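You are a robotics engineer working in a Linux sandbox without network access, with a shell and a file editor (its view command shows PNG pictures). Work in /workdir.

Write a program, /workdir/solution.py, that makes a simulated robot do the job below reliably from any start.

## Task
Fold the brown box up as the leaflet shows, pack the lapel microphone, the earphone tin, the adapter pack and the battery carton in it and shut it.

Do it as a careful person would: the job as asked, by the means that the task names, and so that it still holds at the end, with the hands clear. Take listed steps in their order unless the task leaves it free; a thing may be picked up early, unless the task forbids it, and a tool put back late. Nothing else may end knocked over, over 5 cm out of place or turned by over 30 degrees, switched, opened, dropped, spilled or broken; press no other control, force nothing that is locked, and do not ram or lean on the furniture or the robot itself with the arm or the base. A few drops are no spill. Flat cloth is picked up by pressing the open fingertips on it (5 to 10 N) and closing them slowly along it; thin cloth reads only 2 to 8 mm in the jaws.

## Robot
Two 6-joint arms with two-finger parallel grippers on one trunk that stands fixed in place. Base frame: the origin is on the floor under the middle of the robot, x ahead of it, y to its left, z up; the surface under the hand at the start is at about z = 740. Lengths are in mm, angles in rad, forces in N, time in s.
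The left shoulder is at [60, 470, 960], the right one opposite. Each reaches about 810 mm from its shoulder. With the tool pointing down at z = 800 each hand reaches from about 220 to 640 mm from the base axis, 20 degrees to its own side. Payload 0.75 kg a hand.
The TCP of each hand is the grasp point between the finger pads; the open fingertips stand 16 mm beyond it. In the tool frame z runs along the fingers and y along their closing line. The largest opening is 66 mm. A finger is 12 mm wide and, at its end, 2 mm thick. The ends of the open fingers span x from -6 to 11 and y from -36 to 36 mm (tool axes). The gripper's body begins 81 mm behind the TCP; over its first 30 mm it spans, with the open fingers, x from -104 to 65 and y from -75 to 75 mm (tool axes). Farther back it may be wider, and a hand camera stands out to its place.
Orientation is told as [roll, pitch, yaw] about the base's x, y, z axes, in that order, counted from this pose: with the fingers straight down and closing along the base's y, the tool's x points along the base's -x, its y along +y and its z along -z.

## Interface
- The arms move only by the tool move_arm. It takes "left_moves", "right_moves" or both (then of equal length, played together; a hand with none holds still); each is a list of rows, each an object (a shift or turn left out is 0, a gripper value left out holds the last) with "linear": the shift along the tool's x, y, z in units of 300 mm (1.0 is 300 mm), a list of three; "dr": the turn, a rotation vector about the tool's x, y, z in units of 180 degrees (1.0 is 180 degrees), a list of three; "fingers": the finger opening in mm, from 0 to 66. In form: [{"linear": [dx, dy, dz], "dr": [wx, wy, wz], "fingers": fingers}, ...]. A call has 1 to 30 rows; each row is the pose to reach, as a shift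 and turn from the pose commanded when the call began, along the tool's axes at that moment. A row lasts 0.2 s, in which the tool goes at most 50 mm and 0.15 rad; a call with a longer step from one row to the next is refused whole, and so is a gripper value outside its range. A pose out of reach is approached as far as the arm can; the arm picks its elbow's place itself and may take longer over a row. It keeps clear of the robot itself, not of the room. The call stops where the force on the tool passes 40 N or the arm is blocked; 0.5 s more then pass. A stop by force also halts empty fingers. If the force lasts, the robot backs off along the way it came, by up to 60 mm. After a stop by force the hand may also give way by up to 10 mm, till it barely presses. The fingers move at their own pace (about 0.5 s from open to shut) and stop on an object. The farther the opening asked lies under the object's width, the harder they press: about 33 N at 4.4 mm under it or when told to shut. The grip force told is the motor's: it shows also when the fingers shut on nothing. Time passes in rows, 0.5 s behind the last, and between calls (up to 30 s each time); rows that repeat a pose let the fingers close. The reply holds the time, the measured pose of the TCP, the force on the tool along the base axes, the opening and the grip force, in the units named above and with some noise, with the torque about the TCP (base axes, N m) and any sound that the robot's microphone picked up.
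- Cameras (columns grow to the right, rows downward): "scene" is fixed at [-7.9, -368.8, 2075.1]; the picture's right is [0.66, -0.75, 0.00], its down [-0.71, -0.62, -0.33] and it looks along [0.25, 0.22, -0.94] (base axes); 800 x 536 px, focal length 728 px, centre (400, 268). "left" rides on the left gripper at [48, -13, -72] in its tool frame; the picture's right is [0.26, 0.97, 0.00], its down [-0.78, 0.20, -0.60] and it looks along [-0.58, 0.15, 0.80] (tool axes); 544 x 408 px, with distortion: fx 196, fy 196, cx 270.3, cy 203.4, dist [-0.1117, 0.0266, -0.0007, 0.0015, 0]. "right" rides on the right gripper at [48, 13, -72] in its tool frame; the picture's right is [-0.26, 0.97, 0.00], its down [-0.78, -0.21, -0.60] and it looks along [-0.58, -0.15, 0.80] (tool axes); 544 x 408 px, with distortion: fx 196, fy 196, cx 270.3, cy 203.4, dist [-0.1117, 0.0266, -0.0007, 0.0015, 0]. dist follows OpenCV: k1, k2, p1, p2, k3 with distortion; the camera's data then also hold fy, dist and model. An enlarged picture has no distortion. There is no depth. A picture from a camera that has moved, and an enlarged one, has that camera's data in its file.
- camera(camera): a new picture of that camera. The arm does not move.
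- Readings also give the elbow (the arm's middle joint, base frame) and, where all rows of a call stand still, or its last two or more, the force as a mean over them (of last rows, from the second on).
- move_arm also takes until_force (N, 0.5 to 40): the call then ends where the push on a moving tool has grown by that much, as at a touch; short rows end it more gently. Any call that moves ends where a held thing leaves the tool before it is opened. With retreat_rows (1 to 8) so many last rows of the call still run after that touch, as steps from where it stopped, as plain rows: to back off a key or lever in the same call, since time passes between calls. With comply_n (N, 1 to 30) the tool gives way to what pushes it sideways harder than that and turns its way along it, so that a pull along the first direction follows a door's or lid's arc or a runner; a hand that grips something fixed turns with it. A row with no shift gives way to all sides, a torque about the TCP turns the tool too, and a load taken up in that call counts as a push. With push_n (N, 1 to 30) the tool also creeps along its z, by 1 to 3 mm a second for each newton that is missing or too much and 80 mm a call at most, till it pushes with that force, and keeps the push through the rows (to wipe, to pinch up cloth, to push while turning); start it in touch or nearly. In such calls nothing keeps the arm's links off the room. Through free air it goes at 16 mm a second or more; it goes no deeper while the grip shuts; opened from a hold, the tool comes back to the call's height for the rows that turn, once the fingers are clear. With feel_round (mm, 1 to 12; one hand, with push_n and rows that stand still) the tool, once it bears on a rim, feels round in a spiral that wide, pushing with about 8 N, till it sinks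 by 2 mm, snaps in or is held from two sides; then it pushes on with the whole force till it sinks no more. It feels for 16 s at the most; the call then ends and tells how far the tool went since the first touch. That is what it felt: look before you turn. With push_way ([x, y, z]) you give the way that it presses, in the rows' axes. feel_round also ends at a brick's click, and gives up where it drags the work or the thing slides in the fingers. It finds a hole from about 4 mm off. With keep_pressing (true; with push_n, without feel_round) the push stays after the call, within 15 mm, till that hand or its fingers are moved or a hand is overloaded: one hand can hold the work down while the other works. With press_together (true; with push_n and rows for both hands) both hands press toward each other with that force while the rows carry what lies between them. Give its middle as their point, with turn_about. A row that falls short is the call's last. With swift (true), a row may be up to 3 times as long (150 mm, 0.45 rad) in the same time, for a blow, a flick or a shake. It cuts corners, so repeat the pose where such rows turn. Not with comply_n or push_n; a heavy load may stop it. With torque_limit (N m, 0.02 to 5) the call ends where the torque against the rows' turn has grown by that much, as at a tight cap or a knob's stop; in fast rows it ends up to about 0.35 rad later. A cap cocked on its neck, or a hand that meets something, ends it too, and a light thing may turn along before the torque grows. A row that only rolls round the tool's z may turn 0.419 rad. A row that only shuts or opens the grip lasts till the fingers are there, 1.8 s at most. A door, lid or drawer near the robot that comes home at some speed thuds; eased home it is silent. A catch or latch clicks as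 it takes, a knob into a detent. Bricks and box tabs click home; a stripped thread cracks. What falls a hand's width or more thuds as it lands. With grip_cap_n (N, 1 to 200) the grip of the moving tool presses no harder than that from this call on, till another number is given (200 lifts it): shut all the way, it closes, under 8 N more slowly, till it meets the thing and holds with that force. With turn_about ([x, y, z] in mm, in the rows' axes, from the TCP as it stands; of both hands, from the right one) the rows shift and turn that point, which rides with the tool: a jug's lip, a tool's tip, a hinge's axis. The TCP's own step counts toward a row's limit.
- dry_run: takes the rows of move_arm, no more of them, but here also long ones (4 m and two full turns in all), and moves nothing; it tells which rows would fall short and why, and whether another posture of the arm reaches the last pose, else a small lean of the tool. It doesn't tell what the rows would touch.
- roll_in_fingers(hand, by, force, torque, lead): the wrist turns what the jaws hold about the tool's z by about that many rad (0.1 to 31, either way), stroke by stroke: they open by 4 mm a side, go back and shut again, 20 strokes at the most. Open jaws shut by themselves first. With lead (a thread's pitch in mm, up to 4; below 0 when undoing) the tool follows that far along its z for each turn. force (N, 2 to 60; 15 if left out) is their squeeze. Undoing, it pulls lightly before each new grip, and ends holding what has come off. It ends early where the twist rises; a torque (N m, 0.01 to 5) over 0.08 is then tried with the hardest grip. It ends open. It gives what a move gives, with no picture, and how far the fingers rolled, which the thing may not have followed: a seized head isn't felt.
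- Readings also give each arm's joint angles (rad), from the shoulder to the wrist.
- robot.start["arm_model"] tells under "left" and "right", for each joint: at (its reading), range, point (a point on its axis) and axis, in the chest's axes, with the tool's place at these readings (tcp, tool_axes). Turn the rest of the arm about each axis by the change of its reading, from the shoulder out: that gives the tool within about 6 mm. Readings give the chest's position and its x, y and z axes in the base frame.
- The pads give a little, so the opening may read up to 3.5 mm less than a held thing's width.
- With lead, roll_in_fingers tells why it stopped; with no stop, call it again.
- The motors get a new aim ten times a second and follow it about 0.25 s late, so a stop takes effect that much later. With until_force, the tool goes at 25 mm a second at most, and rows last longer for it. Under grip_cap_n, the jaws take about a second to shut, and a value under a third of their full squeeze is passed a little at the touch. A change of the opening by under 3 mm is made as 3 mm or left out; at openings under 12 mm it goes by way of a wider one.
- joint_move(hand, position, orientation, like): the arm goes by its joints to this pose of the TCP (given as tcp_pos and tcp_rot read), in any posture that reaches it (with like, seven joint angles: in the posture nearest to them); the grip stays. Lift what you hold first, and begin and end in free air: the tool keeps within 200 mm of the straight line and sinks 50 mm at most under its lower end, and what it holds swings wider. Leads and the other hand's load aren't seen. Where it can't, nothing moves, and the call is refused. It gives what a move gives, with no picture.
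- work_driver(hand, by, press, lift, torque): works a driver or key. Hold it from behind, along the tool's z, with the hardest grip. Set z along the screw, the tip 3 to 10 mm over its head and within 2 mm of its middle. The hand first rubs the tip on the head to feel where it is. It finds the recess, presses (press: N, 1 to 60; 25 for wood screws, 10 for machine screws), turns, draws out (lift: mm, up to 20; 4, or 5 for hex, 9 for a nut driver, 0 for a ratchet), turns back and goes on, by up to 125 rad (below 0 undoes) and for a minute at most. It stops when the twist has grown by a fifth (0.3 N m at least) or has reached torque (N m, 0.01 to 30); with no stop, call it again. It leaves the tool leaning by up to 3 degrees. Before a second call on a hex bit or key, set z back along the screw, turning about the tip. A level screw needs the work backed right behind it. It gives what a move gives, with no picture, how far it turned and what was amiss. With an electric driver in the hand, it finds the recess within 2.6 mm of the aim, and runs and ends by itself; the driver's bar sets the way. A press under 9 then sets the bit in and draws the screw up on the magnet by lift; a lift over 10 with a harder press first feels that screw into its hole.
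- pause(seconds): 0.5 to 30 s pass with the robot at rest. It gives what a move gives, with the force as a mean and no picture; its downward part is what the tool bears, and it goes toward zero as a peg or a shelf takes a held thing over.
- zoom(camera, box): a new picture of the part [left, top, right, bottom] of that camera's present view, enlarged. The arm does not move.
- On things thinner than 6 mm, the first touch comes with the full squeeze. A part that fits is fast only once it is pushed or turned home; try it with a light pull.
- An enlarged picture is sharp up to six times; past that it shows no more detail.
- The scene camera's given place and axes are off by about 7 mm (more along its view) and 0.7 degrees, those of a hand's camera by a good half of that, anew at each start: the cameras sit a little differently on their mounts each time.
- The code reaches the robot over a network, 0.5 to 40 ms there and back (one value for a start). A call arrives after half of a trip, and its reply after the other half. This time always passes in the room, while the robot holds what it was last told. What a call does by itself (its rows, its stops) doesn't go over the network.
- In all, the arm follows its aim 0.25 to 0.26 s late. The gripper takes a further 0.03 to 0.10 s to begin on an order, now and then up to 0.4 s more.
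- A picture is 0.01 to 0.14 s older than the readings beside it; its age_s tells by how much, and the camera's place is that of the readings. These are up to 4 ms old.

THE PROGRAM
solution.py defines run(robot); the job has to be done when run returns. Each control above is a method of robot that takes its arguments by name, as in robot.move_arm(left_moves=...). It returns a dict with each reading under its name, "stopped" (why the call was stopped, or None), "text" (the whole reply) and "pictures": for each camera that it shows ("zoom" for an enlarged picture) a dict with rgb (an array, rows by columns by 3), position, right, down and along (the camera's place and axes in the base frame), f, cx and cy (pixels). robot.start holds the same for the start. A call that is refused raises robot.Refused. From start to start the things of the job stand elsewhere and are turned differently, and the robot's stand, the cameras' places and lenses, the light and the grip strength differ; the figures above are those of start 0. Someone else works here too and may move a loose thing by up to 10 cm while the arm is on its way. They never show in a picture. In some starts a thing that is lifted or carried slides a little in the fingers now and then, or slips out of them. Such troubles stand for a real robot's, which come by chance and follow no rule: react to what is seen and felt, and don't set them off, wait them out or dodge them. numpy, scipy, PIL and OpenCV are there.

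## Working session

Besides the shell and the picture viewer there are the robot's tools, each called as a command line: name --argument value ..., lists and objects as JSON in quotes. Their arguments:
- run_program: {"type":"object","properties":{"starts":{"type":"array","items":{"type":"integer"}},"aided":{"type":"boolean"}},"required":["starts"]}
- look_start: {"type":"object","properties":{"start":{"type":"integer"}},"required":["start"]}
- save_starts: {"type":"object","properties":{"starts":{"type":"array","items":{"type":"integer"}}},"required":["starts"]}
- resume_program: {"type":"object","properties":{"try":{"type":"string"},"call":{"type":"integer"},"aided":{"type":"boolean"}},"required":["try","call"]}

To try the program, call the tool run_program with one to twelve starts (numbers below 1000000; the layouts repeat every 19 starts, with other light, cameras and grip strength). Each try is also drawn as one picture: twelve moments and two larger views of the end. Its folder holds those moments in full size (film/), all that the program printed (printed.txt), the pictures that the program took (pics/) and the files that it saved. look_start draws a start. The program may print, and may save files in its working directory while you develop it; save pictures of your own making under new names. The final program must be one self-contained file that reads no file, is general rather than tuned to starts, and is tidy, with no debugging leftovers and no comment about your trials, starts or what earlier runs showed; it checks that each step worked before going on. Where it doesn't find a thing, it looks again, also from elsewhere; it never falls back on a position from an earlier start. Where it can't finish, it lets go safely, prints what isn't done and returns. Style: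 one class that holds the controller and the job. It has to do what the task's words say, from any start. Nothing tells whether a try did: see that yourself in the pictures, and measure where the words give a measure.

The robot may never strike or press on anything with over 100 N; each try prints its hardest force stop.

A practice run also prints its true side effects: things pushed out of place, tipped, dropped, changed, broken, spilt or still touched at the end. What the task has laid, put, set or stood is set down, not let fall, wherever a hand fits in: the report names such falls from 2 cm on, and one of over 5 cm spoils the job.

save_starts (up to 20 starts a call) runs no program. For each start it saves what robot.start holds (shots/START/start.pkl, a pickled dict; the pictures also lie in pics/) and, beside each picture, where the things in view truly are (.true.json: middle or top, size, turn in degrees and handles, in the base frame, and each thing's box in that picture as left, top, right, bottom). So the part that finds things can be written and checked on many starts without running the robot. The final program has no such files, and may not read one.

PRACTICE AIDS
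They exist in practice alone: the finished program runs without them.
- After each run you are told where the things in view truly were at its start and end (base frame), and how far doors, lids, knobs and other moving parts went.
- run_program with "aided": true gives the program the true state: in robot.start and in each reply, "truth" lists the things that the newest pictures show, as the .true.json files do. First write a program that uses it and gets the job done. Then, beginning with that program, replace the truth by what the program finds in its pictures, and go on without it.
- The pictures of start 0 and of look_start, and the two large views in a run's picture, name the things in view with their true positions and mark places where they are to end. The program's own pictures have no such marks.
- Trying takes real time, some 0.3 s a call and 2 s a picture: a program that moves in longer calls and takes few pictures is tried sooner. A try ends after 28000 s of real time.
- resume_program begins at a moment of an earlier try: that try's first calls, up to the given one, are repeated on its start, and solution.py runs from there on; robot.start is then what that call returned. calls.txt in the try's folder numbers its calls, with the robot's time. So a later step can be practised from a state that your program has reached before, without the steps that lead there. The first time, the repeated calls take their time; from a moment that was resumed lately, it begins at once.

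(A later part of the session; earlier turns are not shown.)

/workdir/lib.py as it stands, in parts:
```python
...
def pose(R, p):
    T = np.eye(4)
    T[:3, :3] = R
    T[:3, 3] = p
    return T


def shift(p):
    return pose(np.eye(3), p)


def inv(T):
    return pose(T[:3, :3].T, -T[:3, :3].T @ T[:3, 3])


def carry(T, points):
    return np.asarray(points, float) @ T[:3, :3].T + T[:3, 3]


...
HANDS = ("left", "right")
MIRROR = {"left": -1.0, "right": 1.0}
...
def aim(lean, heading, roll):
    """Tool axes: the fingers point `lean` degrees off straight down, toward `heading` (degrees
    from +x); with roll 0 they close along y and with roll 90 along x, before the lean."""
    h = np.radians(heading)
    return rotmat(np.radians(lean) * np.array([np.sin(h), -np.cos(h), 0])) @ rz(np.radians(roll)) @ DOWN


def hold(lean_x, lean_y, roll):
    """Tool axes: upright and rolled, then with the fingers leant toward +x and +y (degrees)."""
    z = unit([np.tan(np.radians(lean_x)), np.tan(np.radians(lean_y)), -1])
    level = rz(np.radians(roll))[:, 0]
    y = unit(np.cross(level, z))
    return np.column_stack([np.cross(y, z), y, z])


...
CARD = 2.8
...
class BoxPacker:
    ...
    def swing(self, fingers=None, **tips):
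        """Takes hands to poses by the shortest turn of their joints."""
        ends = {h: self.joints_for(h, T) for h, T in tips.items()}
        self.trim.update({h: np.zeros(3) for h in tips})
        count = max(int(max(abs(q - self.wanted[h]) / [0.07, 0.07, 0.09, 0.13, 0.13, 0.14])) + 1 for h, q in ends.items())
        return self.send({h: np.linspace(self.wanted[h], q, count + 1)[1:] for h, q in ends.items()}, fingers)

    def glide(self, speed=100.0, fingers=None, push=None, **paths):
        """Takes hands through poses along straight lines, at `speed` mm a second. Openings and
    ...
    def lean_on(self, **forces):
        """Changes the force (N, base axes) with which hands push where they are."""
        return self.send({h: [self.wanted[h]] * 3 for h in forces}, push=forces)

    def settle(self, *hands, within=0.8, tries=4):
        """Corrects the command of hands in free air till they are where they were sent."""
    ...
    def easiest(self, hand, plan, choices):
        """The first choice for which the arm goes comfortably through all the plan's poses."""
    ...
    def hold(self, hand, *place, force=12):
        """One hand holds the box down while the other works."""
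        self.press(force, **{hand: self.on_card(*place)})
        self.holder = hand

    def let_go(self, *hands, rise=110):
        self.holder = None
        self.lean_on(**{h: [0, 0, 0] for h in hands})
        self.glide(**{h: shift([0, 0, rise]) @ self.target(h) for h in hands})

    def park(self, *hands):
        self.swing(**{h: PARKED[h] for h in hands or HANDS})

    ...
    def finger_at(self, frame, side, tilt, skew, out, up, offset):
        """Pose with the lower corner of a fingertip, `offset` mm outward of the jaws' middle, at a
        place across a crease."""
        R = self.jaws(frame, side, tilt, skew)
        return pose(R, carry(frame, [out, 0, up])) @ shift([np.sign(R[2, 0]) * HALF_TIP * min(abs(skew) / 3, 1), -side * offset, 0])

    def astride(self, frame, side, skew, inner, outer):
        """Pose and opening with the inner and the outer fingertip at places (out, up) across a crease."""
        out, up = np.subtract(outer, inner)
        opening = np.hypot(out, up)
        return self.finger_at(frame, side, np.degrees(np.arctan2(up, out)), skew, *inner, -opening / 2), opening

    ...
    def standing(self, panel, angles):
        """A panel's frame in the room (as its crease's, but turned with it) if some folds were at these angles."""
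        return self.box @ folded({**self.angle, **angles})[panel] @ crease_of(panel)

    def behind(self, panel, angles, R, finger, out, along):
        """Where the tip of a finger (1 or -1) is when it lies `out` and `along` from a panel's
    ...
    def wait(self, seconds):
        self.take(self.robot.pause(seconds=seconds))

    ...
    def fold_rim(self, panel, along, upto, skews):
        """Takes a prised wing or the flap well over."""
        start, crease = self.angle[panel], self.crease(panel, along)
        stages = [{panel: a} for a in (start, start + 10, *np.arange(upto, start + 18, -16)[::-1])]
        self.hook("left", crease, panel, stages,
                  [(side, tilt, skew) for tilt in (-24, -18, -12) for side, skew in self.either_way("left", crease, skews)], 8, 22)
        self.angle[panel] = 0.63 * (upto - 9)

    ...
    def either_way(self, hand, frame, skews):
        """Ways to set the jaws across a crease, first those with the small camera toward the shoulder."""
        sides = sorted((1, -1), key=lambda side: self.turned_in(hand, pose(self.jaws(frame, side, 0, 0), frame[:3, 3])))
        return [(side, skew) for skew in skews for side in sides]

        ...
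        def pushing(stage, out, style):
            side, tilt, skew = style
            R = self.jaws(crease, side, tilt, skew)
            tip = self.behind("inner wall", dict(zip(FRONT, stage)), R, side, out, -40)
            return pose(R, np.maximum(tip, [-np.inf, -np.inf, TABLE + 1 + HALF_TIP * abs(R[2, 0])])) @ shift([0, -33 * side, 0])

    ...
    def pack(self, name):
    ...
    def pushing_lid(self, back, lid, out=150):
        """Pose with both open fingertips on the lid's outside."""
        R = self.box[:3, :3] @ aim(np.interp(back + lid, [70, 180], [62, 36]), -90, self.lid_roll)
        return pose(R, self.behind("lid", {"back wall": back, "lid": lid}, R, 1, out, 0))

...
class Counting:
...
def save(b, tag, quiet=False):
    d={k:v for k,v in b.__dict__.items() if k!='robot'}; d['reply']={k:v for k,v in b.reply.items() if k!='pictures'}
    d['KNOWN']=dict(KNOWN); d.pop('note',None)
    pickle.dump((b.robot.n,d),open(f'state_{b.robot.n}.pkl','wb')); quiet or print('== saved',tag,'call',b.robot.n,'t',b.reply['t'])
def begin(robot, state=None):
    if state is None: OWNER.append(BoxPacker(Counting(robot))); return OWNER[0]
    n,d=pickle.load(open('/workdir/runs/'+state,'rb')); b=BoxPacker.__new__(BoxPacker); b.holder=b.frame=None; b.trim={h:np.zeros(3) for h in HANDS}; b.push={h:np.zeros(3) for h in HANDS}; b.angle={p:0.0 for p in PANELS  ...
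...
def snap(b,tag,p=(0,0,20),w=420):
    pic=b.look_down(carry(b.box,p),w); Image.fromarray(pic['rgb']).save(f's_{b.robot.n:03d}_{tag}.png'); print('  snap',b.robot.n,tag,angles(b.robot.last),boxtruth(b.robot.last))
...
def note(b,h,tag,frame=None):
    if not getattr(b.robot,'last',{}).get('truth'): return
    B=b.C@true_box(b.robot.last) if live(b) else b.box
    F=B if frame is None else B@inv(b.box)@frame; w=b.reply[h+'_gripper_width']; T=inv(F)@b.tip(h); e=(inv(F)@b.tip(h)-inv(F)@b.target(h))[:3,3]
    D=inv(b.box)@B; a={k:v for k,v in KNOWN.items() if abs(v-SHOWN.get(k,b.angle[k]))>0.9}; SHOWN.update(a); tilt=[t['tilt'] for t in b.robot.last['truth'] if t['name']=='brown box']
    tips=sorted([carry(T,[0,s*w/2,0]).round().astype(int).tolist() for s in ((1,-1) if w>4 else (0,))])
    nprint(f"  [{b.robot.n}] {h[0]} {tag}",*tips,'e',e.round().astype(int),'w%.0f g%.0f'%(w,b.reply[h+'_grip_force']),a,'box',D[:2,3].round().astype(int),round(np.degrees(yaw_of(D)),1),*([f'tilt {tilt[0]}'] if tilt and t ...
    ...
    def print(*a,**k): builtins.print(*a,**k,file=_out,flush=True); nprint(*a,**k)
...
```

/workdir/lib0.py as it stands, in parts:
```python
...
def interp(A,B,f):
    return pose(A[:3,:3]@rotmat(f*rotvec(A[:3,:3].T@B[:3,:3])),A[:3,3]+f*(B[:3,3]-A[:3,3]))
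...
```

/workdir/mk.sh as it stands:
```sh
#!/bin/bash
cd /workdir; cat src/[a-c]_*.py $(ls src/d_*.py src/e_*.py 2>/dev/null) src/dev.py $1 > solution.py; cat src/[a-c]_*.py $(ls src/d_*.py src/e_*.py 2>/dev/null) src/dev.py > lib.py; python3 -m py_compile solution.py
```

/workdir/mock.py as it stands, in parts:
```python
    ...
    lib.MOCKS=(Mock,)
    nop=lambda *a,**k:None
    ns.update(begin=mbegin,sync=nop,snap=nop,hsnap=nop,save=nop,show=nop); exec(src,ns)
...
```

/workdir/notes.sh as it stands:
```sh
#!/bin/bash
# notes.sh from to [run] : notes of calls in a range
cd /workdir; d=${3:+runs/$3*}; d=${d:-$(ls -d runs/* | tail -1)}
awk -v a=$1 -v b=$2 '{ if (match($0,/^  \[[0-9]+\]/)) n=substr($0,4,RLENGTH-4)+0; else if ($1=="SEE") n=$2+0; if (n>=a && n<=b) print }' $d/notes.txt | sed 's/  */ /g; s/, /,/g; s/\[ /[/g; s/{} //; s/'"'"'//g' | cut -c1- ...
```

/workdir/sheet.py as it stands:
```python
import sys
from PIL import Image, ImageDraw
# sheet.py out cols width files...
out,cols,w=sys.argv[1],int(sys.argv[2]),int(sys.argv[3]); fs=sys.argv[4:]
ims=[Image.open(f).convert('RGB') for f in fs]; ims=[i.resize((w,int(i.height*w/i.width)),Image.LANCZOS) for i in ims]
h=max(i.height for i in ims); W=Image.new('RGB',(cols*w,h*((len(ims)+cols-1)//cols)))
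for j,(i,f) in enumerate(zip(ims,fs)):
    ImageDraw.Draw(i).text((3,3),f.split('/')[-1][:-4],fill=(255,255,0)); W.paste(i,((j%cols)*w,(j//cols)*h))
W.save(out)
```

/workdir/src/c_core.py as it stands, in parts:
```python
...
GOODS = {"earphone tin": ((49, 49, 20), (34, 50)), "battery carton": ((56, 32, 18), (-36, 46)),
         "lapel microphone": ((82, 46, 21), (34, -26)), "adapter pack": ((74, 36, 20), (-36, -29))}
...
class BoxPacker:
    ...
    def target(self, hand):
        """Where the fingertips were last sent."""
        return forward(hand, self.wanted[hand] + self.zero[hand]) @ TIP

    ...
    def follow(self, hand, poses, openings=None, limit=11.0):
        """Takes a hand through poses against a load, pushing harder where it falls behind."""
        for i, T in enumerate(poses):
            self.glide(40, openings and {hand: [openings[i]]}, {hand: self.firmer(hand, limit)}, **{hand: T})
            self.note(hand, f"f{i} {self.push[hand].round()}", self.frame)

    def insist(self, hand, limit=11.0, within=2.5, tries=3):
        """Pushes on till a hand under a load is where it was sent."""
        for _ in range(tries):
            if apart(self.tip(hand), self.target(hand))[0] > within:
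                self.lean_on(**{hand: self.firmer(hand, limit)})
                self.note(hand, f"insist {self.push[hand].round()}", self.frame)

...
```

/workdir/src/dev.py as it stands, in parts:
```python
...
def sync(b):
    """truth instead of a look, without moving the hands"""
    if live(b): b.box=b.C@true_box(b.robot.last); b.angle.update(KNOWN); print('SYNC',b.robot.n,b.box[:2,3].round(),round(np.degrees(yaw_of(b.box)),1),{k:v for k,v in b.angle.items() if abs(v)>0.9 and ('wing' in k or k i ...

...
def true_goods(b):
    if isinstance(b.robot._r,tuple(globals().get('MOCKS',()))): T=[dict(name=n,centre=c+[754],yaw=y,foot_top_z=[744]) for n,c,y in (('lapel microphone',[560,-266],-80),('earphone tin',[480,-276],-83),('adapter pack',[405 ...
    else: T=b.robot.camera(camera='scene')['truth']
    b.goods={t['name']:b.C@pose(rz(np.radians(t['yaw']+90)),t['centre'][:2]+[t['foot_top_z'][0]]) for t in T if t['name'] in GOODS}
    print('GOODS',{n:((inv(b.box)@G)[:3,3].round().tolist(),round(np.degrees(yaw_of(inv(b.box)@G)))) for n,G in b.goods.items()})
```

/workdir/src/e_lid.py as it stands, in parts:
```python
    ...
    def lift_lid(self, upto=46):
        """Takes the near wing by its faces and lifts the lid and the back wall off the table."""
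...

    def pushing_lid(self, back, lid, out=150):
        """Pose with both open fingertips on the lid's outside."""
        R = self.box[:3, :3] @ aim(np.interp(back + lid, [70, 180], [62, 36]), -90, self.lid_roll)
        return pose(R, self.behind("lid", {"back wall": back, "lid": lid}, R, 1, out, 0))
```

```bash
cd /workdir && ./notes.sh 473 660 | cut -c1-200; grep GOODS $(ls -d runs/* | tail -1)/out.txt; ls $(ls -d runs/* | tail -1)/*.png
```

```text
 [479] l up [-32,66,194] [34,67,194] e [1 2 -4] w66 g0 {lid: 11.4,near back ear: 90.0,back wall: 90.5} box [0 0] -0.0
 [480] l back [-35,282,182] [31,282,182] e [-1 0 -1] w66 g0 {lid: -0.3,near back ear: 87.0,back wall: 37.5} box [0 0] -0.0
SEE 486 back [427. -45.] -0.3 {front wall: 89.5,wall top: 80.6,inner wall: 98.5,back wall: 37.2,flap: 99.3,near side: 89.6,near front ear: 89.6,near back ear: 87.0,near wing: 83.4,far side: 89.9,far f
GOODS {lapel microphone: ([130.0,-222.0,4.0],10),earphone tin: ([50.0,-232.0,4.0],7),adapter pack: ([-25.0,-240.0,4.0],4),battery carton: ([-91.0,-248.0,4.0],11)}
 easiest right (16,0,-1) 1.5
 [492] r at earphone tin [15,-234,10] [81,-226,10] e [0 0 -1] w66 g0 box [0 0] 0.3
 grip 47.8
 [498] r down [8,51,9] [55,51,8] e [-2 -1 0] w48 g17 box [0 0] 0.3
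 easiest right (0,0,1) 0.2
 [508] r at battery carton [-116,-251,11] [-67,-242,11] e [1 1 0] w50 g0 box [0 0] 0.3
 grip 31.3
 [513] r down [-51,48,10] [-20,47,10] e [0 1 1] w31 g17 box [0 0] 0.3
 easiest right (0,0,1) 5.2
 [523] r at lapel microphone [97,-226,12] [160,-216,12] e [0 1 1] w64 g0 box [0 0] 0.3
 grip 45.2
 [529] r down [12,-25,12] [58,-25,12] e [2 1 3] w45 g16 box [0 0] 0.3
 easiest right (0,0,1) 15.8
 [539] r at adapter pack [-51,-239,11] [2,-236,12] e [2 2 1] w53 g0 box [0 0] 0.3
 grip 35.1
 [545] r down [-52,-25,13] [-17,-26,14] e [2 3 5] w35 g17 box [0 0] 0.3
GOODS {lapel microphone: ([35.0,-26.0,3.0],0),earphone tin: ([32.0,49.0,3.0],0),adapter pack: ([-34.0,-29.0,3.0],0),battery carton: ([-36.0,45.0,3.0],0)}
SEE 551 packed [427. -45.] -0.3 {front wall: 89.5,wall top: 80.6,inner wall: 98.5,back wall: 37.2,flap: 99.3,near side: 89.6,near front ear: 89.6,near back ear: 87.0,near wing: 83.4,far side: 89.9,far
GOODS {'lapel microphone': ([130.0, -222.0, 4.0], 10), 'earphone tin': ([50.0, -232.0, 4.0], 7), 'adapter pack': ([-25.0, -240.0, 4.0], 4), 'battery carton': ([-91.0, -248.0, 4.0], 11)}
GOODS {'lapel microphone': ([35.0, -26.0, 3.0], 0), 'earphone tin': ([32.0, 49.0, 3.0], 0), 'adapter pack': ([-34.0, -29.0, 3.0], 0), 'battery carton': ([-36.0, 45.0, 3.0], 0)}
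runs/043_start14/film.png
runs/043_start14/s_486_back.png
runs/043_start14/s_551_packed.png
```

```bash
cd /workdir && cat > e14.py <<'E'
def run(robot):
    b=begin(robot,'043_start14/state_551.pkl'); h='left'
    R=b.box[:3,:3]@aim(42,90,RR)
    stop=pose(R,b.behind('front wall',{},R,1,34,0)+b.box[:3,:3]@[0,-1,0])
    b.swing(fingers={'right':66},right=shift([0,-20,70])@stop); b.glide(right=[shift([0,-12,0])@stop]); b.settle('right'); b.glide(speed=20,right=stop); b.note('right','stop')
    a0,l0=b.angle['back wall'],b.angle['lid']
    first=b.pushing_lid(a0,l0); out=-first[:3,2]
    b.swing(fingers={h:66},**{h:shift(70*out+[0,0,60])@first})
    b.glide(**{h:[shift(70*out+[0,0,-8])@first,shift([0,0,-8])@first]})
    b.glide(speed=80,**{h:[b.pushing_lid(a,l0) for a in np.linspace(a0,90,5)]}); b.note(h,'b90')
    for l in (10,20,30,40,50,60,66,70,74,78,82,86,90):
        b.glide(speed=40,**{h:b.pushing_lid(90,l)}); b.note(h,f'l{l:.0f}')
        if l in (60,74): snap(b,f'l{l}',w=360); save(b,'l',True)
    b.lean_on(left=[0,0,-10]); b.note(h,'press'); b.wait(3); snap(b,'pressed',w=360); save(b,'l',True); b.let_go('left'); b.note(h,'off'); b.let_go('right'); b.park(); b.wait(5); b.see('shut',(0,0,20),420)
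RR=90
E
./mk.sh e14.py && python3 mock.py e14.py;  python3 -c "
from lib import *
print(aim(42,90,90).round(2))"
```

```text
RESUME 043_start14 551
MOCK {'left lim': (9.4, 21)}
[[-0.   -1.    0.  ]
 [-0.74  0.    0.67]
 [-0.67  0.   -0.74]]
```

```bash
cd /workdir && sed -i 's/^RR=90/RR=-90/' e14.py && ./mk.sh e14.py && python3 mock.py e14.py
```

```text
RESUME 043_start14 551
MOCK {'left lim': (9.4, 21)}
```

resume_program --try "043_start14" --call 551 --aided true

```text
start 14: the program ran to its end; ended at 1053 s after 34 calls; force stops 0; side effects: none; picture: runs/044_start14/film.png
truly, at the start (base frame, mm): brown box middle [427.0, 28.0, 741.0], turned -6.0 degrees; lapel microphone middle [560.0, -266.0, 754.0], turned -80.0 degrees; brown box inside top [427.0, 30.0, 743.0], turned -6.0 degrees; earphone tin middle [480.0, -276.0, 754.0], turned -83.0 degrees; adapter pack middle [405.0, -284.0, 754.0], turned -86.0 degrees; battery carton middle [339.0, -292.0, 753.0], turned -79.0 degrees; goods tray middle [453.0, -279.0, 745.0], turned -83.0 degrees; brown box left side middle [307.0, 42.0, 741.0], turned to 0.0 degrees (shut 90.0, open 0.0); brown box left front ear middle [294.0, -75.0, 741.0], turned to -0.0 degrees (shut 90.0, open 0.0); brown box front wall middle [414.0, -87.0, 741.0], turned to -0.0 degrees (shut 90.0, open 0.0); brown box inner wall middle [408.0, -142.0, 741.0], turned to 0.0 degrees (shut 90.0, open 0.0); brown box wall top middle [411.0, -115.0, 741.0], turned to -0.0 degrees (shut 90.0, open 0.0); brown box left back ear middle [320.0, 157.0, 741.0], turned to 0.0 degrees (shut 90.0, open 0.0); brown box back wall middle [440.0, 144.0, 741.0], turned to -0.0 degrees (shut 90.0, open 0.0);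 brown box right side middle [548.0, 14.0, 741.0], turned to 0.0 degrees (shut 90.0, open 0.0); brown box right front ear middle [534.0, -102.0, 741.0], turned to -0.0 degrees (shut 90.0, open 0.0)
truly, at the end (base frame, mm): brown box middle [430.0, -46.0, 741.0], turned 1.0 degrees; lapel microphone middle [465.0, -72.0, 753.0], turned -90.0 degrees; brown box inside top [430.0, -44.0, 743.0], turned 1.0 degrees; earphone tin middle [461.0, 3.0, 753.0], turned -90.0 degrees; adapter pack middle [396.0, -76.0, 753.0], turned -90.0 degrees; goods tray middle [453.0, -279.0, 745.0], turned -83.0 degrees
truly, parts that move: brown box left side turns from 90 (shut) to 0 (open) degrees: 0 at the start, 0 to 89.6 on the way, 89.5 at the end; brown box left front ear turns from 90 (shut) to 0 (open) degrees: -0 at the start, -0 to 89.6 on the way, 89.6 at the end; brown box front wall turns from 90 (shut) to 0 (open) degrees: -0 at the start, -0 to 89.5 on the way, 89.5 at the end; brown box inner wall turns from 90 (shut) to 0 (open) degrees: 0 at the start, 0 to 98.5 on the way, 98.4 at the end; brown box wall top turns from 90 (shut) to 0 (open) degrees: -0 at the start, -0 to 80.6 on the way, 80.6 at the end; brown box left back ear turns from 90 (shut) to 0 (open) degrees: 0 at the start, 0 to 90 on the way, 87 at the end; brown box back wall turns from 90 (shut) to 0 (open) degrees: -0 at the start, -0.1 to 90.5 on the way, 37.2 at the end; brown box right side turns from 90 (shut) to 0 (open) degrees: 0 at the start, 0 to 90 on the way, 89.9 at the end
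```

```bash
cd /workdir && ./notes.sh 552 660 | cut -c1-200; d=$(ls -d runs/* | tail -1); python3 sheet.py tmp/a.png 4 400 $d/s_*.png
```

```text
 [556] r stop [-31,-99,36] [35,-100,36] e [3 -1 1] w66 g0 box [0 0] 0.3
 [559] l b90 [-36,100,197] [30,100,197] e [-3 2 -3] w66 g0 {lid: 5.6} box [0 0] 0.3
 [560] l l10 [-33,73,196] [33,73,197] e [0 3 -2] w66 g0 {lid: 8.8} box [0 0] 0.3
 [561] l l20 [-30,49,190] [36,49,190] e [3 4 -2] w66 g0 {lid: 18.2} box [0 -2] 0.5
 [562] l l30 [-30,24,178] [36,24,179] e [3 3 -3] w66 g0 {lid: 28.7} box [0 -2] 0.5
 [563] l l40 [-30,2,164] [36,2,164] e [3 4 -2] w66 g0 {lid: 38.7} box [0 -2] 0.5
 [564] l l50 [-31,-15,147] [35,-15,148] e [3 5 -1] w66 g0 {near wing: 86.7,lid: 48.4} box [0 -2] 0.5
 [565] l l60 [-31,-32,125] [35,-32,126] e [3 3 -2] w66 g0 {lid: 59.7} box [0 -2] 0.5
 snap 566 l60 {wall top: 80.6,front wall: 89.5,inner wall: 98.5,flap: 99.3,lid: 59.7,near front ear: 89.6,far wing: 89.7,near wing: 87.5,far side: 89.9} [([430.0,-46.0,741.0],1.0,0)]
 [567] l l66 [-30,-39,113] [36,-40,113] e [3 2 -1] w66 g0 {lid: 65.7} box [0 -2] 0.7
 [568] l l70 [-30,-43,104] [36,-44,105] e [3 2 0] w66 g0 {lid: 69.7} box [0 -2] 0.7
 [569] l l74 [-30,-47,94] [36,-48,94] e [3 2 -1] w66 g0 {lid: 73.9} box [0 -2] 0.7
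 snap 570 l74 {wall top: 80.6,front wall: 89.5,inner wall: 98.5,flap: 99.2,lid: 73.9,near front ear: 89.6,far wing: 89.7,near wing: 87.6,far side: 89.9} [([430.0,-46.0,741.0],1.0,0)]
 [571] l l78 [-30,-50,83] [36,-50,83] e [3 2 -2] w66 g0 {near wing: 87.7,lid: 78.5} box [0 -2] 0.7
 [572] l l82 [-30,-52,74] [36,-52,75] e [3 2 -1] w66 g0 {lid: 82.4} box [0 -2] 0.7
 [573] l l86 [-30,-54,63] [36,-55,63] e [3 1 -2] w66 g0 {lid: 86.9} box [0 -2] 0.7
 [574] l l90 [-30,-54,53] [35,-55,54] e [3 2 -2] w66 g0 {lid: 90.8} box [0 -2] 0.7
 [575] l press [-31,-54,50] [35,-54,50] e [2 2 -5] w66 g0 {flap: 100.6,lid: 91.9} box [0 -2] 0.7
 snap 577 pressed {wall top: 80.6,front wall: 89.5,inner wall: 98.5,flap: 101.3,lid: 92.0,near front ear: 89.6,far wing: 89.7,far side: 89.9,near wing: 87.9,near side: 89.5} [([430.0,-46.0,741.0],1.0,
 [579] l off [-31,-56,164] [35,-57,165] e [2 0 0] w66 g0 {flap: 99.1,lid: 68.2} box [0 -2] 0.7
SEE 585 shut [427. -47.] 0.7 {front wall: 89.5,wall top: 80.6,inner wall: 98.4,back wall: 37.2,lid: 67.9,flap: 99.1,near side: 89.5,near front ear: 89.6,near back ear: 87.0,near wing: 87.5,far side: 8
```

View /workdir/tmp/a.png

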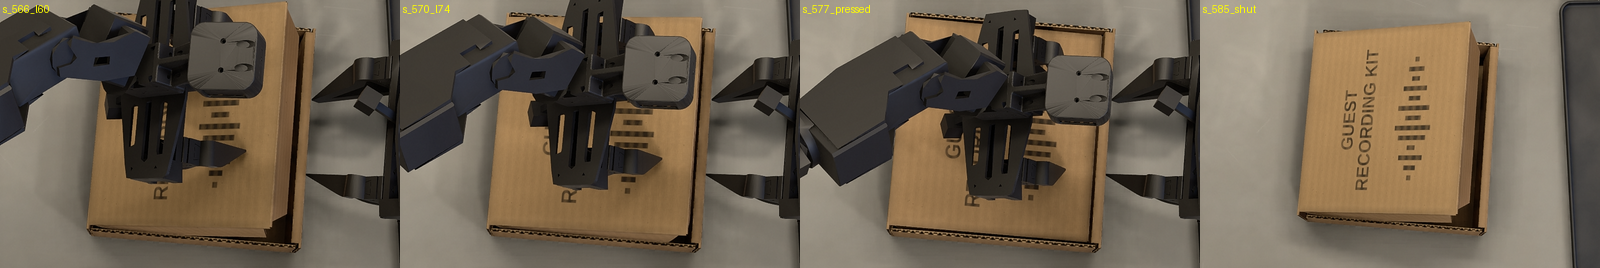

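```bash
cd /workdir && python3 - <<'E'
s=open('src/e_lid.py').read()
a=s.index('    def pushing_lid(')
s=s[:a]+'''    def pushing(self, panel, angles, lean, out):
        """Pose with both open fingertips on a panel's outside. A lean above 0 is the left hand's, from behind the box."""
        R = self.box[:3, :3] @ aim(lean, -90, -90 * np.sign(lean))
        return pose(R, self.behind(panel, angles, R, 1, out, 0))

    def push_lid(self, upto):
        """The left hand takes the back wall up and the lid over to an angle. Gives the poses it went through."""
        back, lid = self.angle["back wall"], self.angle["lid"]
        stages = [(a, lid) for a in np.linspace(back, 90, 6)] + [(90, a) for a in np.arange(upto, lid, -10)[::-1]]
        poses = [self.pushing("lid", {"back wall": b, "lid": a}, np.interp(a + b, [70, 154], [62, 54]), np.interp(a, [20, 64], [150, 95]))
                 for b, a in stages]
        behind = shift(-70 * poses[0][:3, 2]) @ poses[0]
        self.swing(fingers={"left": 66}, left=shift([0, 0, 70]) @ behind)
        self.glide(left=[shift([0, 0, -6]) @ T for T in (behind, poses[0])])
        self.glide(speed=80, left=poses)
        return poses

    def back_up(self, hand, wall):
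        """Sets both open fingertips against a wall's outside, so that the box can't slide that way."""
        stop = self.pushing(wall, {wall: 90}, -42 * MIRROR[hand], 34)
        away = self.crease(wall)[:3, 0]
        self.glide(fingers={hand: 66}, **{hand: [shift(35 * away + [0, 0, 60]) @ stop, shift(12 * away) @ stop]})
        self.settle(hand)
        self.glide(speed=20, **{hand: stop})
        self.note(hand, "stop")

    def shut(self):
        crease = self.crease("front wall")

        def outside(panel, angles, out):
            return carry(inv(crease) @ self.standing(panel, angles), [out, 0, -CARD / 2])[::2]

        def tucking(lid, flap, side):
            """The right hand's pose and opening with one fingertip on the lid and one on the flap."""
            angles = {"back wall": 89, "lid": lid, "flap": flap}
            return self.astride(crease, side, 0, outside("lid", angles, 144), outside("flap", angles, np.interp(lid, [70, 80], [27, 20])))

        rest = self.angle["flap"]
        stages = [(64, rest - 12), (64, rest), (65, 75), (66, 90), (68, 102), (72, 108), (76, 106), (80, 101)]
        side = self.easiest("right", lambda k: [tucking(*stage, k)[0] for stage in stages], [k for k, _ in self.either_way("right", crease, [0])])
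        poses, openings = zip(*[tucking(*stage, side) for stage in stages])
        self.swing(right=shift([0, -40, 90]) @ self.pushing("front wall", {}, -42, 34))
        self.back_up("right", "front wall")
        self.push_lid(64)
        self.note("left", "over")
        before = shift(45 * crease[:3, 0] + [0, 0, 30]) @ poses[0]
        self.glide(right=shift(50 * crease[:3, 0] + [0, 0, 50]) @ self.target("right"))
        self.swing(right=before)
        self.glide(fingers={"right": openings[0]}, right=shift([0, 0, 18]) @ poses[0])
        self.settle("right")
        self.glide(speed=30, right=poses[0])
        self.note("right", "on lid")
        self.glide(left=shift(-60 * crease[:3, 0] + [0, 0, 25]) @ self.target("left"))
        self.back_up("left", "back wall")
        snap(self, "handed", w=360)
        for T, opening, stage in list(zip(poses, openings, stages))[1:]:
            self.glide(25, {"right": [opening]}, right=T)
            self.note("right", stage)
        snap(self, "tucked", w=360)
        lid = [self.finger_at(crease, side, 10, 0, *outside("lid", {"back wall": 89, "lid": a}, 144), -33) for a in (81, 86, 91)]
        self.glide(speed=25, fingers={"right": 66}, right=lid[0])
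        self.note("right", "open")
        self.glide(speed=25, right=lid[1:])
        self.lean_on(right=[0, 0, -10])
        self.note("right", "pressed")
        self.wait(5)
        snap(self, "pressed", w=360)
        self.glide(left=shift(-20 * crease[:3, 0]) @ self.target("left"))
        self.let_go(*HANDS)
'''
open('src/e_lid.py','w').write(s)
E
cat > e14.py <<'E'
def run(robot):
    b=begin(robot,'041_start14/state_403.pkl'); h='left'
    b.hold('right',0,160,38,82,180,force=22)
    b.fold_rim('near wing',-55,162,(10,20,30,40)); sync(b)
    b.fold_rim('flap',0,100,(0,10,-10,20,-20)); b.park('left'); b.let_go('right')
    b.park(); b.see('wings')
    b.hold('right',-20,-10,32,85,180,force=14)
    b.lift_lid(56); b.angle['back wall']=20; sync(b)
    up=b.push_lid(12); b.wait(4)
    b.glide(**{h:up[:1:-1]+[shift([0,60,30])@up[2]]}); b.note(h,'back'); b.angle['back wall']=37
    b.park('left'); b.let_go('right'); b.park(); b.see('back',(0,-60,20)); true_goods(b)
    for name in GOODS: b.pack(name)
    b.park(); true_goods(b); b.see('packed',(0,-60,20))
    b.shut(); b.park(); b.wait(10); b.see('shut',(0,0,20),420)
E
./mk.sh e14.py && python3 mock.py e14.py
```

```text
RESUME 041_start14 403
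  easiest left (1, -24, 40) 11.5
  easiest left (1, -24, 0) 20.3
  easiest left (0, 0, 90) 22.8
GOODS {'lapel microphone': ([111.0, -229.0, 4.0], 7), 'earphone tin': ([31.0, -235.0, 4.0], 4), 'adapter pack': ([-45.0, -239.0, 4.0], 1), 'battery carton': ([-111.0, -243.0, 4.0], 8)}
  easiest right (20, 0, 1) 1.0
  grip 0.0
  easiest right (0, 0, -1) 1.8
  grip 0.0
  easiest right (0, 0, 1) 2.3
  grip 0.0
  easiest right (0, 0, 1) 14.9
  grip 0.0
GOODS {'lapel microphone': ([111.0, -229.0, 4.0], 7), 'earphone tin': ([31.0, -235.0, 4.0], 4), 'adapter pack': ([-45.0, -239.0, 4.0], 1), 'battery carton': ([-111.0, -243.0, 4.0], 8)}
  easiest right -1 17.2
MOCK {'right lim': (3.6, 33), 'hands': (18.3, (111, 'd405', 'rail')), 'l flap/cam': (-0.6, 107), 'l lid/cam': (-11.7, 114), 'l flap/body': (-4.1, 114)}Traceback (most recent call last):
  File "/workdir/mock.py", line 105, in <module>
    try: ns['run'](None)
         ~~~~~~~~~^^^^^^
  File "<string>", line 14, in run
  File "/workdir/lib.py", line 1051, in shut
    snap(self, "handed", w=360)
    ~~~~^^^^^^^^^^^^^^^^^^^^^^^
  File "/workdir/lib.py", line 1097, in snap
    pic=b.look_down(carry(b.box,p),w); Image.fromarray(pic['rgb']).save(f's_{b.robot.n:03d}_{tag}.png'); print('  snap',b.robot.n,tag,angles(b.robot.last),boxtruth(b.robot.last))
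  File "/workdir/lib.py", line 557, in look_down
    return self.robot.zoom(camera="scene", box=box)["pictures"]["zoom"]
           ^^^^^^^^^^^^^^^
  File "/workdir/lib.py", line 1074, in __getattr__
    f=getattr(s._r,name)
AttributeError: 'Mock' object has no attribute 'zoom'
```

```bash
cd /workdir && sed -i 's/^    nop=lambda \*a,\*\*k:None/    nop=lambda *a,**k:None; lib.snap=nop/' mock.py && sed -i 's/        self.note("left", "over")/        self.note("left", "over")\n        self.angle.update({"back wall": 90.0, "lid": 64.0})/' src/e_lid.py && ./mk.sh e14.py && python3 mock.py e14.py | tail -2
```

```text
  easiest right -1 17.2
MOCK {'right lim': (3.6, 33), 'hands': (18.3, (111, 'd405', 'rail')), 'l flap/cam': (-0.6, 107)}
```

resume_program --try "041_start14" --call 403 --aided true

```text
start 14: the program ran to its end; ended at 1084 s after 194 calls; force stops 1, the hardest at 40 N; side effects: none; picture: runs/045_start14/film.png
truly, at the start (base frame, mm): brown box middle [427.0, 28.0, 741.0], turned -6.0 degrees; lapel microphone middle [560.0, -266.0, 754.0], turned -80.0 degrees; brown box inside top [427.0, 30.0, 743.0], turned -6.0 degrees; earphone tin middle [480.0, -276.0, 754.0], turned -83.0 degrees; adapter pack middle [405.0, -284.0, 754.0], turned -86.0 degrees; battery carton middle [339.0, -292.0, 753.0], turned -79.0 degrees; goods tray middle [453.0, -279.0, 745.0], turned -83.0 degrees; brown box left side middle [307.0, 42.0, 741.0], turned to 0.0 degrees (shut 90.0, open 0.0); brown box left front ear middle [294.0, -75.0, 741.0], turned to -0.0 degrees (shut 90.0, open 0.0); brown box front wall middle [414.0, -87.0, 741.0], turned to -0.0 degrees (shut 90.0, open 0.0); brown box inner wall middle [408.0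, -142.0, 741.0], turned to 0.0 degrees (shut 90.0, open 0.0); brown box wall top middle [411.0, -115.0, 741.0], turned to -0.0 degrees (shut 90.0, open 0.0); brown box left back ear middle [320.0, 157.0, 741.0], turned to 0.0 degrees (shut 90.0, open 0.0); brown box back wall middle [440.0, 144.0, 741.0], turned to -0.0 degrees (shut 90.0, open 0.0); brown box right side middle [548.0, 14.0, 741.0], turned to 0.0 degrees (shut 90.0, open 0.0); brown box right front ear middle [534.0, -102.0, 741.0], turned to -0.0 degrees (shut 90.0, open 0.0)
truly, at the end (base frame, mm): brown box middle [438.0, -47.0, 741.0], turned 3.0 degrees; lapel microphone middle [472.0, -74.0, 753.0], turned -87.0 degrees; brown box inside top [438.0, -45.0, 743.0], turned 3.0 degrees; earphone tin middle [471.0, 5.0, 753.0], turned -87.0 degrees; adapter pack middle [402.0, -82.0, 753.0], turned -87.0 degrees; battery carton middle [398.0, -7.0, 752.0], turned -87.0 degrees; goods tray middle [453.0, -279.0, 745.0], turned -83.0 degrees
truly, parts that move: brown box left side turns from 90 (shut) to 0 (open) degrees: 0 at the start, 0 to 89.8 on the way, 89.5 at the end; brown box left front ear turns from 90 (shut) to 0 (open) degrees: -0 at the start, -0 to 89.6 on the way, 89.6 at the end; brown box front wall turns from 90 (shut) to 0 (open) degrees: -0 at the start, -0 to 89.5 on the way, 89.5 at the end; brown box inner wall turns from 90 (shut) to 0 (open) degrees: 0 at the start, 0 to 98.7 on the way, 98.4 at the end; brown box wall top turns from 90 (shut) to 0 (open) degrees: -0 at the start, -0 to 80.7 on the way, 80.7 at the end; brown box left back ear turns from 90 (shut) to 0 (open) degrees: 0 at the start, 0 to 90 on the way, 87.1 at the end; brown box back wall turns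 from 90 (shut) to 0 (open) degrees: -0 at the start, -0.2 to 90.5 on the way, 49.3 at the end; brown box right side turns from 90 (shut) to 0 (open) degrees: 0 at the start, 0 to 90 on the way, 89.9 at the end
```

```bash
cd /workdir && ./notes.sh 404 760 | grep -v -e ' f[0-8] ' -e easiest -e ' l up ' -e grip -e ' at ' -e GOODS | cut -c1-200; d=$(ls -d runs/* | tail -1); python3 sheet.py tmp/a.png 4 400 $(ls $d/s_*.png | tail -4)
```

```text
 [411] l beside [-16,0,32] [44,0,5] e [0 0 0] w66 g0 box [0 0] -0.1
 [421] l f9 [7. 1. -2.] [-89,-3,33] [-25,0,16] e [-4 -1 3] w66 g0 {near wing: 154.9} box [-3 -1] -1.4
 [422] l insist [6. 0. -4.] [-89,-2,32] [-26,1,15] e [-5 -1 2] w66 g0 {near wing: 157.6} box [-3 -1] -1.4
 [423] l insist [3. 1. -3.] [-90,-2,32] [-26,1,15] e [-5 0 1] w66 g0 {near wing: 158.7} box [-3 -1] -1.4
 [424] l insist [-0. 2. -2.] [-89,-2,31] [-25,0,14] e [-4 -1 1] w66 g0 box [-3 -1] -1.4
 [425] l insist [-3. 3. -1.] [-88,-2,30] [-24,0,14] e [-3 -1 0] w66 g0 box [-3 -1] -1.4
 [426] l insist [-5. 3. 0.] [-87,-2,30] [-24,0,14] e [-3 -1 0] w66 g0 box [-3 -1] -1.4
 [427] l held [-86,-2,30] [-23,0,13] e [-2 -1 0] w66 g0 box [-3 -1] -1.4
 [428] l back [-44,0,47] [20,1,28] e [2 0 0] w66 g0 {near wing: 95.1} box [-3 -1] -1.4
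SYNC 429 [431. -45.] 1.4 {flap: 15.2,near wing: 95.1,far wing: 89.8}
 [434] l beside [-15,-1,29] [45,-2,2] e [0 -1 0] w66 g0 box [0 0] 0.0
 [442] l insist [-4. -6. 0.] [-68,-1,44] [-4,-1,26] e [-1 -1 1] w66 g0 {flap: 102.2} box [1 0] 0.1
 [443] l held [-69,0,44] [-6,-1,26] e [-2 0 1] w66 g0 {flap: 106.5} box [1 0] 0.2
 [444] l back [-33,-2,43] [29,-2,19] e [1 -2 0] w66 g0 {flap: 61.6} box [1 0] 0.2
SEE 451 wings [432. -44.] 1.7 {front wall: 89.5,wall top: 80.5,inner wall: 98.5,flap: 61.5,near side: 89.6,near front ear: 89.6,near back ear: 86.3,near wing: 95.1,far side: 90.0,far front ear: 89.6,f
 [459] l pinched [-92,243,25] e [-1 -1 0] w2 g11 {near wing: 91.7} box [0 0] -0.2
 [469] l open [-107,219,87] [-77,219,87] e [-1 -2 2] w30 g0 {lid: -1.1,back wall: 18.7} box [0 0] -0.2
SYNC 470 [432. -44.] 1.5 {back wall: 18.7,lid: -1.1,flap: 61.5,near wing: 90.5,far wing: 89.8}
 [477] l back [-33,294,167] [33,294,167] e [-1 1 -3] w66 g0 {lid: -0.2,back wall: 38.0} box [0 0] -0.1
SEE 483 back [433. -44.] 1.7 {front wall: 89.5,wall top: 80.6,inner wall: 98.5,back wall: 37.8,flap: 61.4,near side: 89.6,near front ear: 89.6,near back ear: 87.0,near wing: 90.4,far side: 89.9,far fr
 [497] r down [11,54,12] [59,54,11] e [1 2 3] w48 g17 box [0 0] -0.3
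 [514] r down [-53,46,11] [-22,46,10] e [-2 0 2] w31 g16 box [0 0] -0.3
 [531] r down [11,-28,11] [56,-28,11] e [-1 -2 2] w45 g16 box [0 0] -0.3
 [547] r down [-54,-31,11] [-19,-30,11] e [-1 -1 2] w35 g17 box [0 0] -0.3
SEE 553 packed [433. -44.] 1.7 {front wall: 89.5,wall top: 80.6,inner wall: 98.5,back wall: 37.8,flap: 61.4,near side: 89.6,near front ear: 89.6,near back ear: 87.0,near wing: 90.4,far side: 89.9,far 
 [560] r stop [-29,-99,37] [37,-98,37] e [3 -1 1] w66 g0 box [0 0] -0.5
 [564] l over [-33,9,97] [33,9,97] e [-1 0 1] w66 g0 {lid: 63.2,back wall: 90.5,far back ear: 90.0} box [-1 -1] 0.5
 [569] r on lid [0,-88,118] [0,-35,116] e [0 -1 -1] w53 g0 {near back ear: 90.0} box [-1 -1] 0.3
 [576] l stop [-31,99,37] [36,99,37] e [1 1 1] w66 g0 {lid: 65.0,back wall: 89.3} box [-1 -1] 0.5
 snap 577 handed {flap: 61.1,back wall: 89.3,far back ear: 89.5,near back ear: 89.5,wall top: 80.6,lid: 65.0,inner wall: 98.4,front wall: 89.5,far wing: 89.7,near front ear: 89.6} [([435.0,-44.0,741.0
 [578] r (64,61.4) [1,-85,115] [1,-35,117] e [0 -1 0] w50 g0 {lid: 62.9,back wall: 90.2} box [-1 -1] 0.5
 [579] r (65,75) [2,-84,106] [2,-38,114] e [2 -2 -1] w46 g1 {flap: 68.5,lid: 65.5} box [-1 -1] 0.5
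 [580] r (66,90) [1,-80,99] [2,-40,112] e [2 -3 -1] w43 g1 {flap: 79.4,lid: 67.3} box [0 -1] 0.5
 [581] r (68,102) [2,-78,91] [3,-44,108] e [3 -5 0] w38 g1 {flap: 86.1,lid: 70.6,back wall: 88.8} box [0 -1] 0.5
 [582] r (72,108) [3,-78,81] [3,-48,98] e [4 -6 0] w35 g1 {flap: 88.7,lid: 75.1,back wall: 87.5} box [0 -1] 0.5
 [583] r (76,106) [3,-80,73] [3,-52,88] e [4 -5 0] w32 g1 {flap: 86.9,lid: 78.4} box [0 -1] 0.5
 [584] r (80,101) [3,-81,71] [4,-51,87] e [6 -2 8] w34 g2 {flap: 81.4,lid: 80.2,back wall: 86.1} box [2 0] 0.5
 snap 585 tucked {flap: 81.4,back wall: 86.1,wall top: 80.7,inner wall: 98.4,front wall: 89.5,far back ear: 89.3,near back ear: 89.3,lid: 80.2,near front ear: 89.6,far wing: 89.7} [([438.0,-43.0,741.0
 [586] r open [0,-82,132] [1,-16,130] e [4 32 49] w67 g2 {flap: 61.9,lid: 56.2,back wall: 88.0} box [3 0] 0.8
 [588] r pressed [0,-76,132] [1,-10,132] e [0 0 0] w66 g0 {flap: 65.0,lid: 61.0,near back ear: 89.1,back wall: 82.6,far back ear: 89.1} box [3 -1] 0.8
 snap 590 pressed {flap: 64.8,back wall: 82.3,far back ear: 89.1,near back ear: 89.1,lid: 61.6,wall top: 80.7,far wing: 89.7,near wing: 90.4,inner wall: 98.4,front wall: 89.5} [([439.0,-44.0,741.0],3.
SEE 597 shut [435. -48.] 2.7 {front wall: 89.5,wall top: 80.7,inner wall: 98.4,back wall: 49.3,lid: 43.7,flap: 62.0,near side: 89.5,near front ear: 89.6,near back ear: 87.1,near wing: 90.4,far side: 8
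```

View /workdir/tmp/a.png

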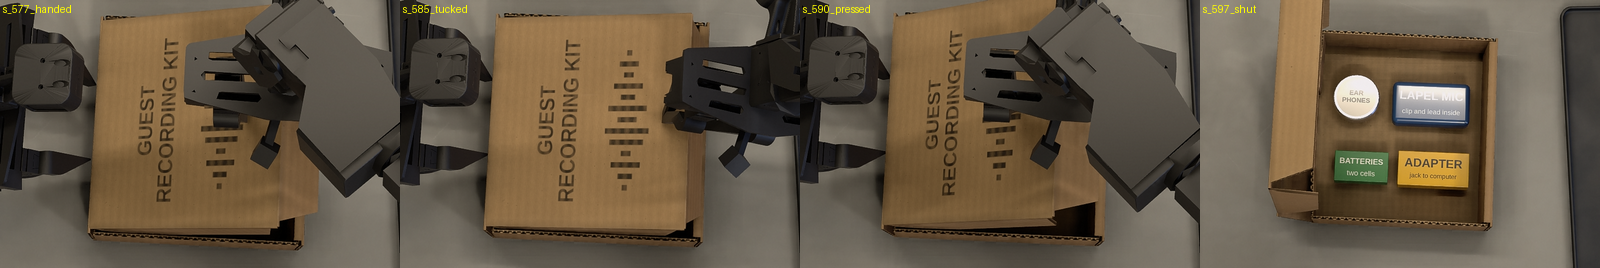

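```bash
cd /workdir && python3 - <<'E'
s=open('src/e_lid.py').read()
s=s.replace("stages = [(64, rest - 12), (64, rest), (65, 75), (66, 90), (68, 102), (72, 108), (76, 106), (80, 101)]",
"stages = [(62, rest - 12), (62, rest), (62, 75), (62, 90), (62, 102), (63, 112), (67, 112), (71, 111), (75, 108), (79, 103)]")
s=s.replace('self.push_lid(64)','self.push_lid(62)').replace('"lid": 64.0','"lid": 62.0')
s=s.replace('''        for T, opening, stage in list(zip(poses, openings, stages))[1:]:
            self.glide(25, {"right": [opening]}, right=T)
            self.note("right", stage)
''','''        self.frame = None
        self.follow("right", poses[1:6], openings[1:6], limit=8)
        self.insist("right", 8, 1.5)
        self.follow("right", poses[6:], openings[6:], limit=8)
''')
s=s.replace('''        self.glide(speed=25, fingers={"right": 66}, right=lid[0])''','''        self.glide(speed=25, fingers={"right": [66]}, push={"right": [0, 0, 0]}, right=lid[0])''')
s=s.replace('for a in (81, 86, 91)]','for a in (80, 85, 90)]')
open('src/e_lid.py','w').write(s)
E
cat > e14.py <<'E'
def run(robot):
    b=begin(robot,'045_start14/state_553.pkl')
    b.shut(); b.park(); b.wait(10); b.see('shut',(0,0,20),420)
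E
./mk.sh e14.py && python3 mock.py e14.py
```

```text
RESUME 045_start14 553
  easiest right -1 16.3
MOCK {'hands': (15.3, (10, 'd405', 'rail')), 'l flap/cam': (-3.0, 6)}
```

resume_program --try "045_start14" --call 553 --aided true

```text
start 14: the program ran to its end; ended at 1088 s after 47 calls; force stops 0; side effects: none; picture: runs/046_start14/film.png
truly, at the start (base frame, mm): brown box middle [427.0, 28.0, 741.0], turned -6.0 degrees; lapel microphone middle [560.0, -266.0, 754.0], turned -80.0 degrees; brown box inside top [427.0, 30.0, 743.0], turned -6.0 degrees; earphone tin middle [480.0, -276.0, 754.0], turned -83.0 degrees; adapter pack middle [405.0, -284.0, 754.0], turned -86.0 degrees; battery carton middle [339.0, -292.0, 753.0], turned -79.0 degrees; goods tray middle [453.0, -279.0, 745.0], turned -83.0 degrees; brown box left side middle [307.0, 42.0, 741.0], turned to 0.0 degrees (shut 90.0, open 0.0); brown box left front ear middle [294.0, -75.0, 741.0], turned to -0.0 degrees (shut 90.0, open 0.0); brown box front wall middle [414.0, -87.0, 741.0], turned to -0.0 degrees (shut 90.0, open 0.0); brown box inner wall middle [408.0, -142.0, 741.0], turned to 0.0 degrees (shut 90.0, open 0.0); brown box wall top middle [411.0, -115.0, 741.0], turned to -0.0 degrees (shut 90.0, open 0.0); brown box left back ear middle [320.0, 157.0, 741.0], turned to 0.0 degrees (shut 90.0, open 0.0); brown box back wall middle [440.0, 144.0, 741.0], turned to -0.0 degrees (shut 90.0, open 0.0); brown box right side middle [548.0, 14.0, 741.0], turned to 0.0 degrees (shut 90.0, open 0.0); brown box right front ear middle [534.0, -102.0, 741.0], turned to -0.0 degrees (shut 90.0, open 0.0)
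truly, at the end (base frame, mm): brown box middle [435.0, -46.0, 741.0], turned 2.0 degrees; brown box inside top [435.0, -44.0, 743.0], turned 2.0 degrees; goods tray middle [453.0, -279.0, 745.0], turned -83.0 degrees
truly, parts that move: brown box left side turns from 90 (shut) to 0 (open) degrees: 0 at the start, 0 to 89.7 on the way, 89.6 at the end; brown box left front ear turns from 90 (shut) to 0 (open) degrees: -0 at the start, -0 to 89.6 on the way, 89.6 at the end; brown box front wall turns from 90 (shut) to 0 (open) degrees: -0 at the start, -0 to 89.5 on the way, 89.5 at the end; brown box inner wall turns from 90 (shut) to 0 (open) degrees: 0 at the start, 0 to 98.6 on the way, 98.4 at the end; brown box wall top turns from 90 (shut) to 0 (open) degrees: -0 at the start, -0 to 80.6 on the way, 80.6 at the end; brown box left back ear turns from 90 (shut) to 0 (open) degrees: 0 at the start, 0 to 90 on the way, 89.4 at the end; brown box back wall turns from 90 (shut) to 0 (open) degrees: -0 at the start, -0.2 to 90.5 on the way, 87.6 at the end; brown box right side turns from 90 (shut) to 0 (open) degrees: 0 at the start, 0 to 90 on the way, 89.9 at the end
```

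```bash
cd /workdir && ./notes.sh 554 760 | cut -c1-200; d=$(ls -d runs/* | tail -1); python3 sheet.py tmp/a.png 4 400 $(ls $d/s_*.png | tail -4)
```

```text
 [558] r stop [-30,-98,36] [36,-98,36] e [1 0 0] w66 g0 box [0 0] -0.5
 [562] l over [-33,8,99] [33,8,100] e [0 0 0] w66 g0 {lid: 61.9,back wall: 90.5,far back ear: 90.0} box [-1 -1] 0.2
 [570] r on lid [-1,-84,126] [-1,-31,122] e [-1 0 0] w53 g0 {lid: 62.9,near back ear: 90.0} box [-1 -1] 0.2
 [574] l stop [-31,98,34] [35,98,35] e [1 0 -1] w66 g0 {lid: 61.9,back wall: 89.4} box [-1 -1] 0.2
 snap 575 handed {flap: 61.1,back wall: 89.4,far back ear: 89.6,near back ear: 89.6,lid: 61.9,wall top: 80.6,inner wall: 98.4,front wall: 89.5,far wing: 89.7,near wing: 90.4} [([435.0,-44.0,741.0],2.0
 [576] r f0 [1. 0. 0.] [1,-82,123] [1,-32,124] e [1 0 2] w50 g0 {lid: 60.0} box [-1 -1] 0.2
 [577] r f1 [1. 0. -1.] [1,-80,117] [2,-34,123] e [1 -2 1] w46 g1 {flap: 69.2,lid: 61.3} box [-1 -1] 0.2
 [578] r f2 [1. 2. -2.] [1,-76,111] [1,-34,122] e [1 -2 0] w43 g1 {flap: 82.1} box [-1 -1] 0.2
 [579] r f3 [2. 3. -3.] [1,-69,111] [2,-33,123] e [1 -1 2] w38 g1 {flap: 93.8,lid: 63.2} box [-1 -1] 0.2
 [580] r f4 [2. 4. -4.] [1,-67,103] [2,-35,117] e [2 -2 -2] w35 g1 {flap: 101.1,lid: 67.4,back wall: 86.7} box [0 -1] 0.2
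 [581] r insist [2. 4. -3.] [1,-66,105] [1,-34,120] e [1 -1 0] w34 g1 box [0 -1] 0.5
 [582] r insist [1. 4. -3.] [1,-66,106] [1,-35,121] e [1 -1 1] w34 g1 box [0 -1] 0.5
 [583] r insist [1. 5. -4.] [1,-66,106] [2,-35,121] e [1 -1 1] w34 g1 box [0 -1] 0.2
 [584] r f0 [2. 6. -5.] [1,-68,96] [1,-38,113] e [1 0 3] w34 g1 {flap: 102.3,lid: 70.4} box [0 -1] 0.2
 [585] r f1 [2. 5. -6.] [1,-72,80] [1,-42,98] e [0 -1 -3] w34 g1 {lid: 76.3,back wall: 85.6} box [-2 -1] 0.2
 [586] r f2 [1. 5. -4.] [1,-74,73] [2,-45,90] e [-1 0 -2] w34 g4 {flap: 99.5,lid: 78.9} box [-2 -1] 0.2
 [587] r f3 [0. 4. -3.] [1,-76,67] [2,-47,83] e [1 2 1] w33 g3 {flap: 96.5,lid: 81.5} box [-1 0] 0.5
 snap 588 tucked {flap: 96.5,back wall: 86.3,wall top: 80.6,inner wall: 98.4,front wall: 89.5,far back ear: 89.4,near back ear: 89.3,lid: 81.5,near front ear: 89.6,far wing: 89.6} [([435.0,-43.0,741.0
 [589] r open [-2,-105,93] [-2,-40,83] e [-3 5 3] w66 g0 {flap: 90.9} box [-1 -3] 0.2
 [591] r pressed [-4,-113,58] [-4,-48,47] e [-4 0 -8] w66 g0 {flap: 85.2,lid: 94.5,back wall: 87.7} box [-1 -3] 0.5
 snap 593 pressed {wall top: 80.6,back wall: 87.6,inner wall: 98.4,front wall: 89.5,flap: 85.1,far back ear: 89.4,near front ear: 89.6,near back ear: 89.4,lid: 94.6,near wing: 90.4} [([435.0,-46.0,741
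SEE 600 shut [432. -47.] 1.7 {front wall: 89.5,wall top: 80.6,inner wall: 98.4,back wall: 87.6,lid: 94.6,flap: 85.1,near side: 89.6,near front ear: 89.6,near back ear: 89.4,near wing: 90.4,far side: 8
```

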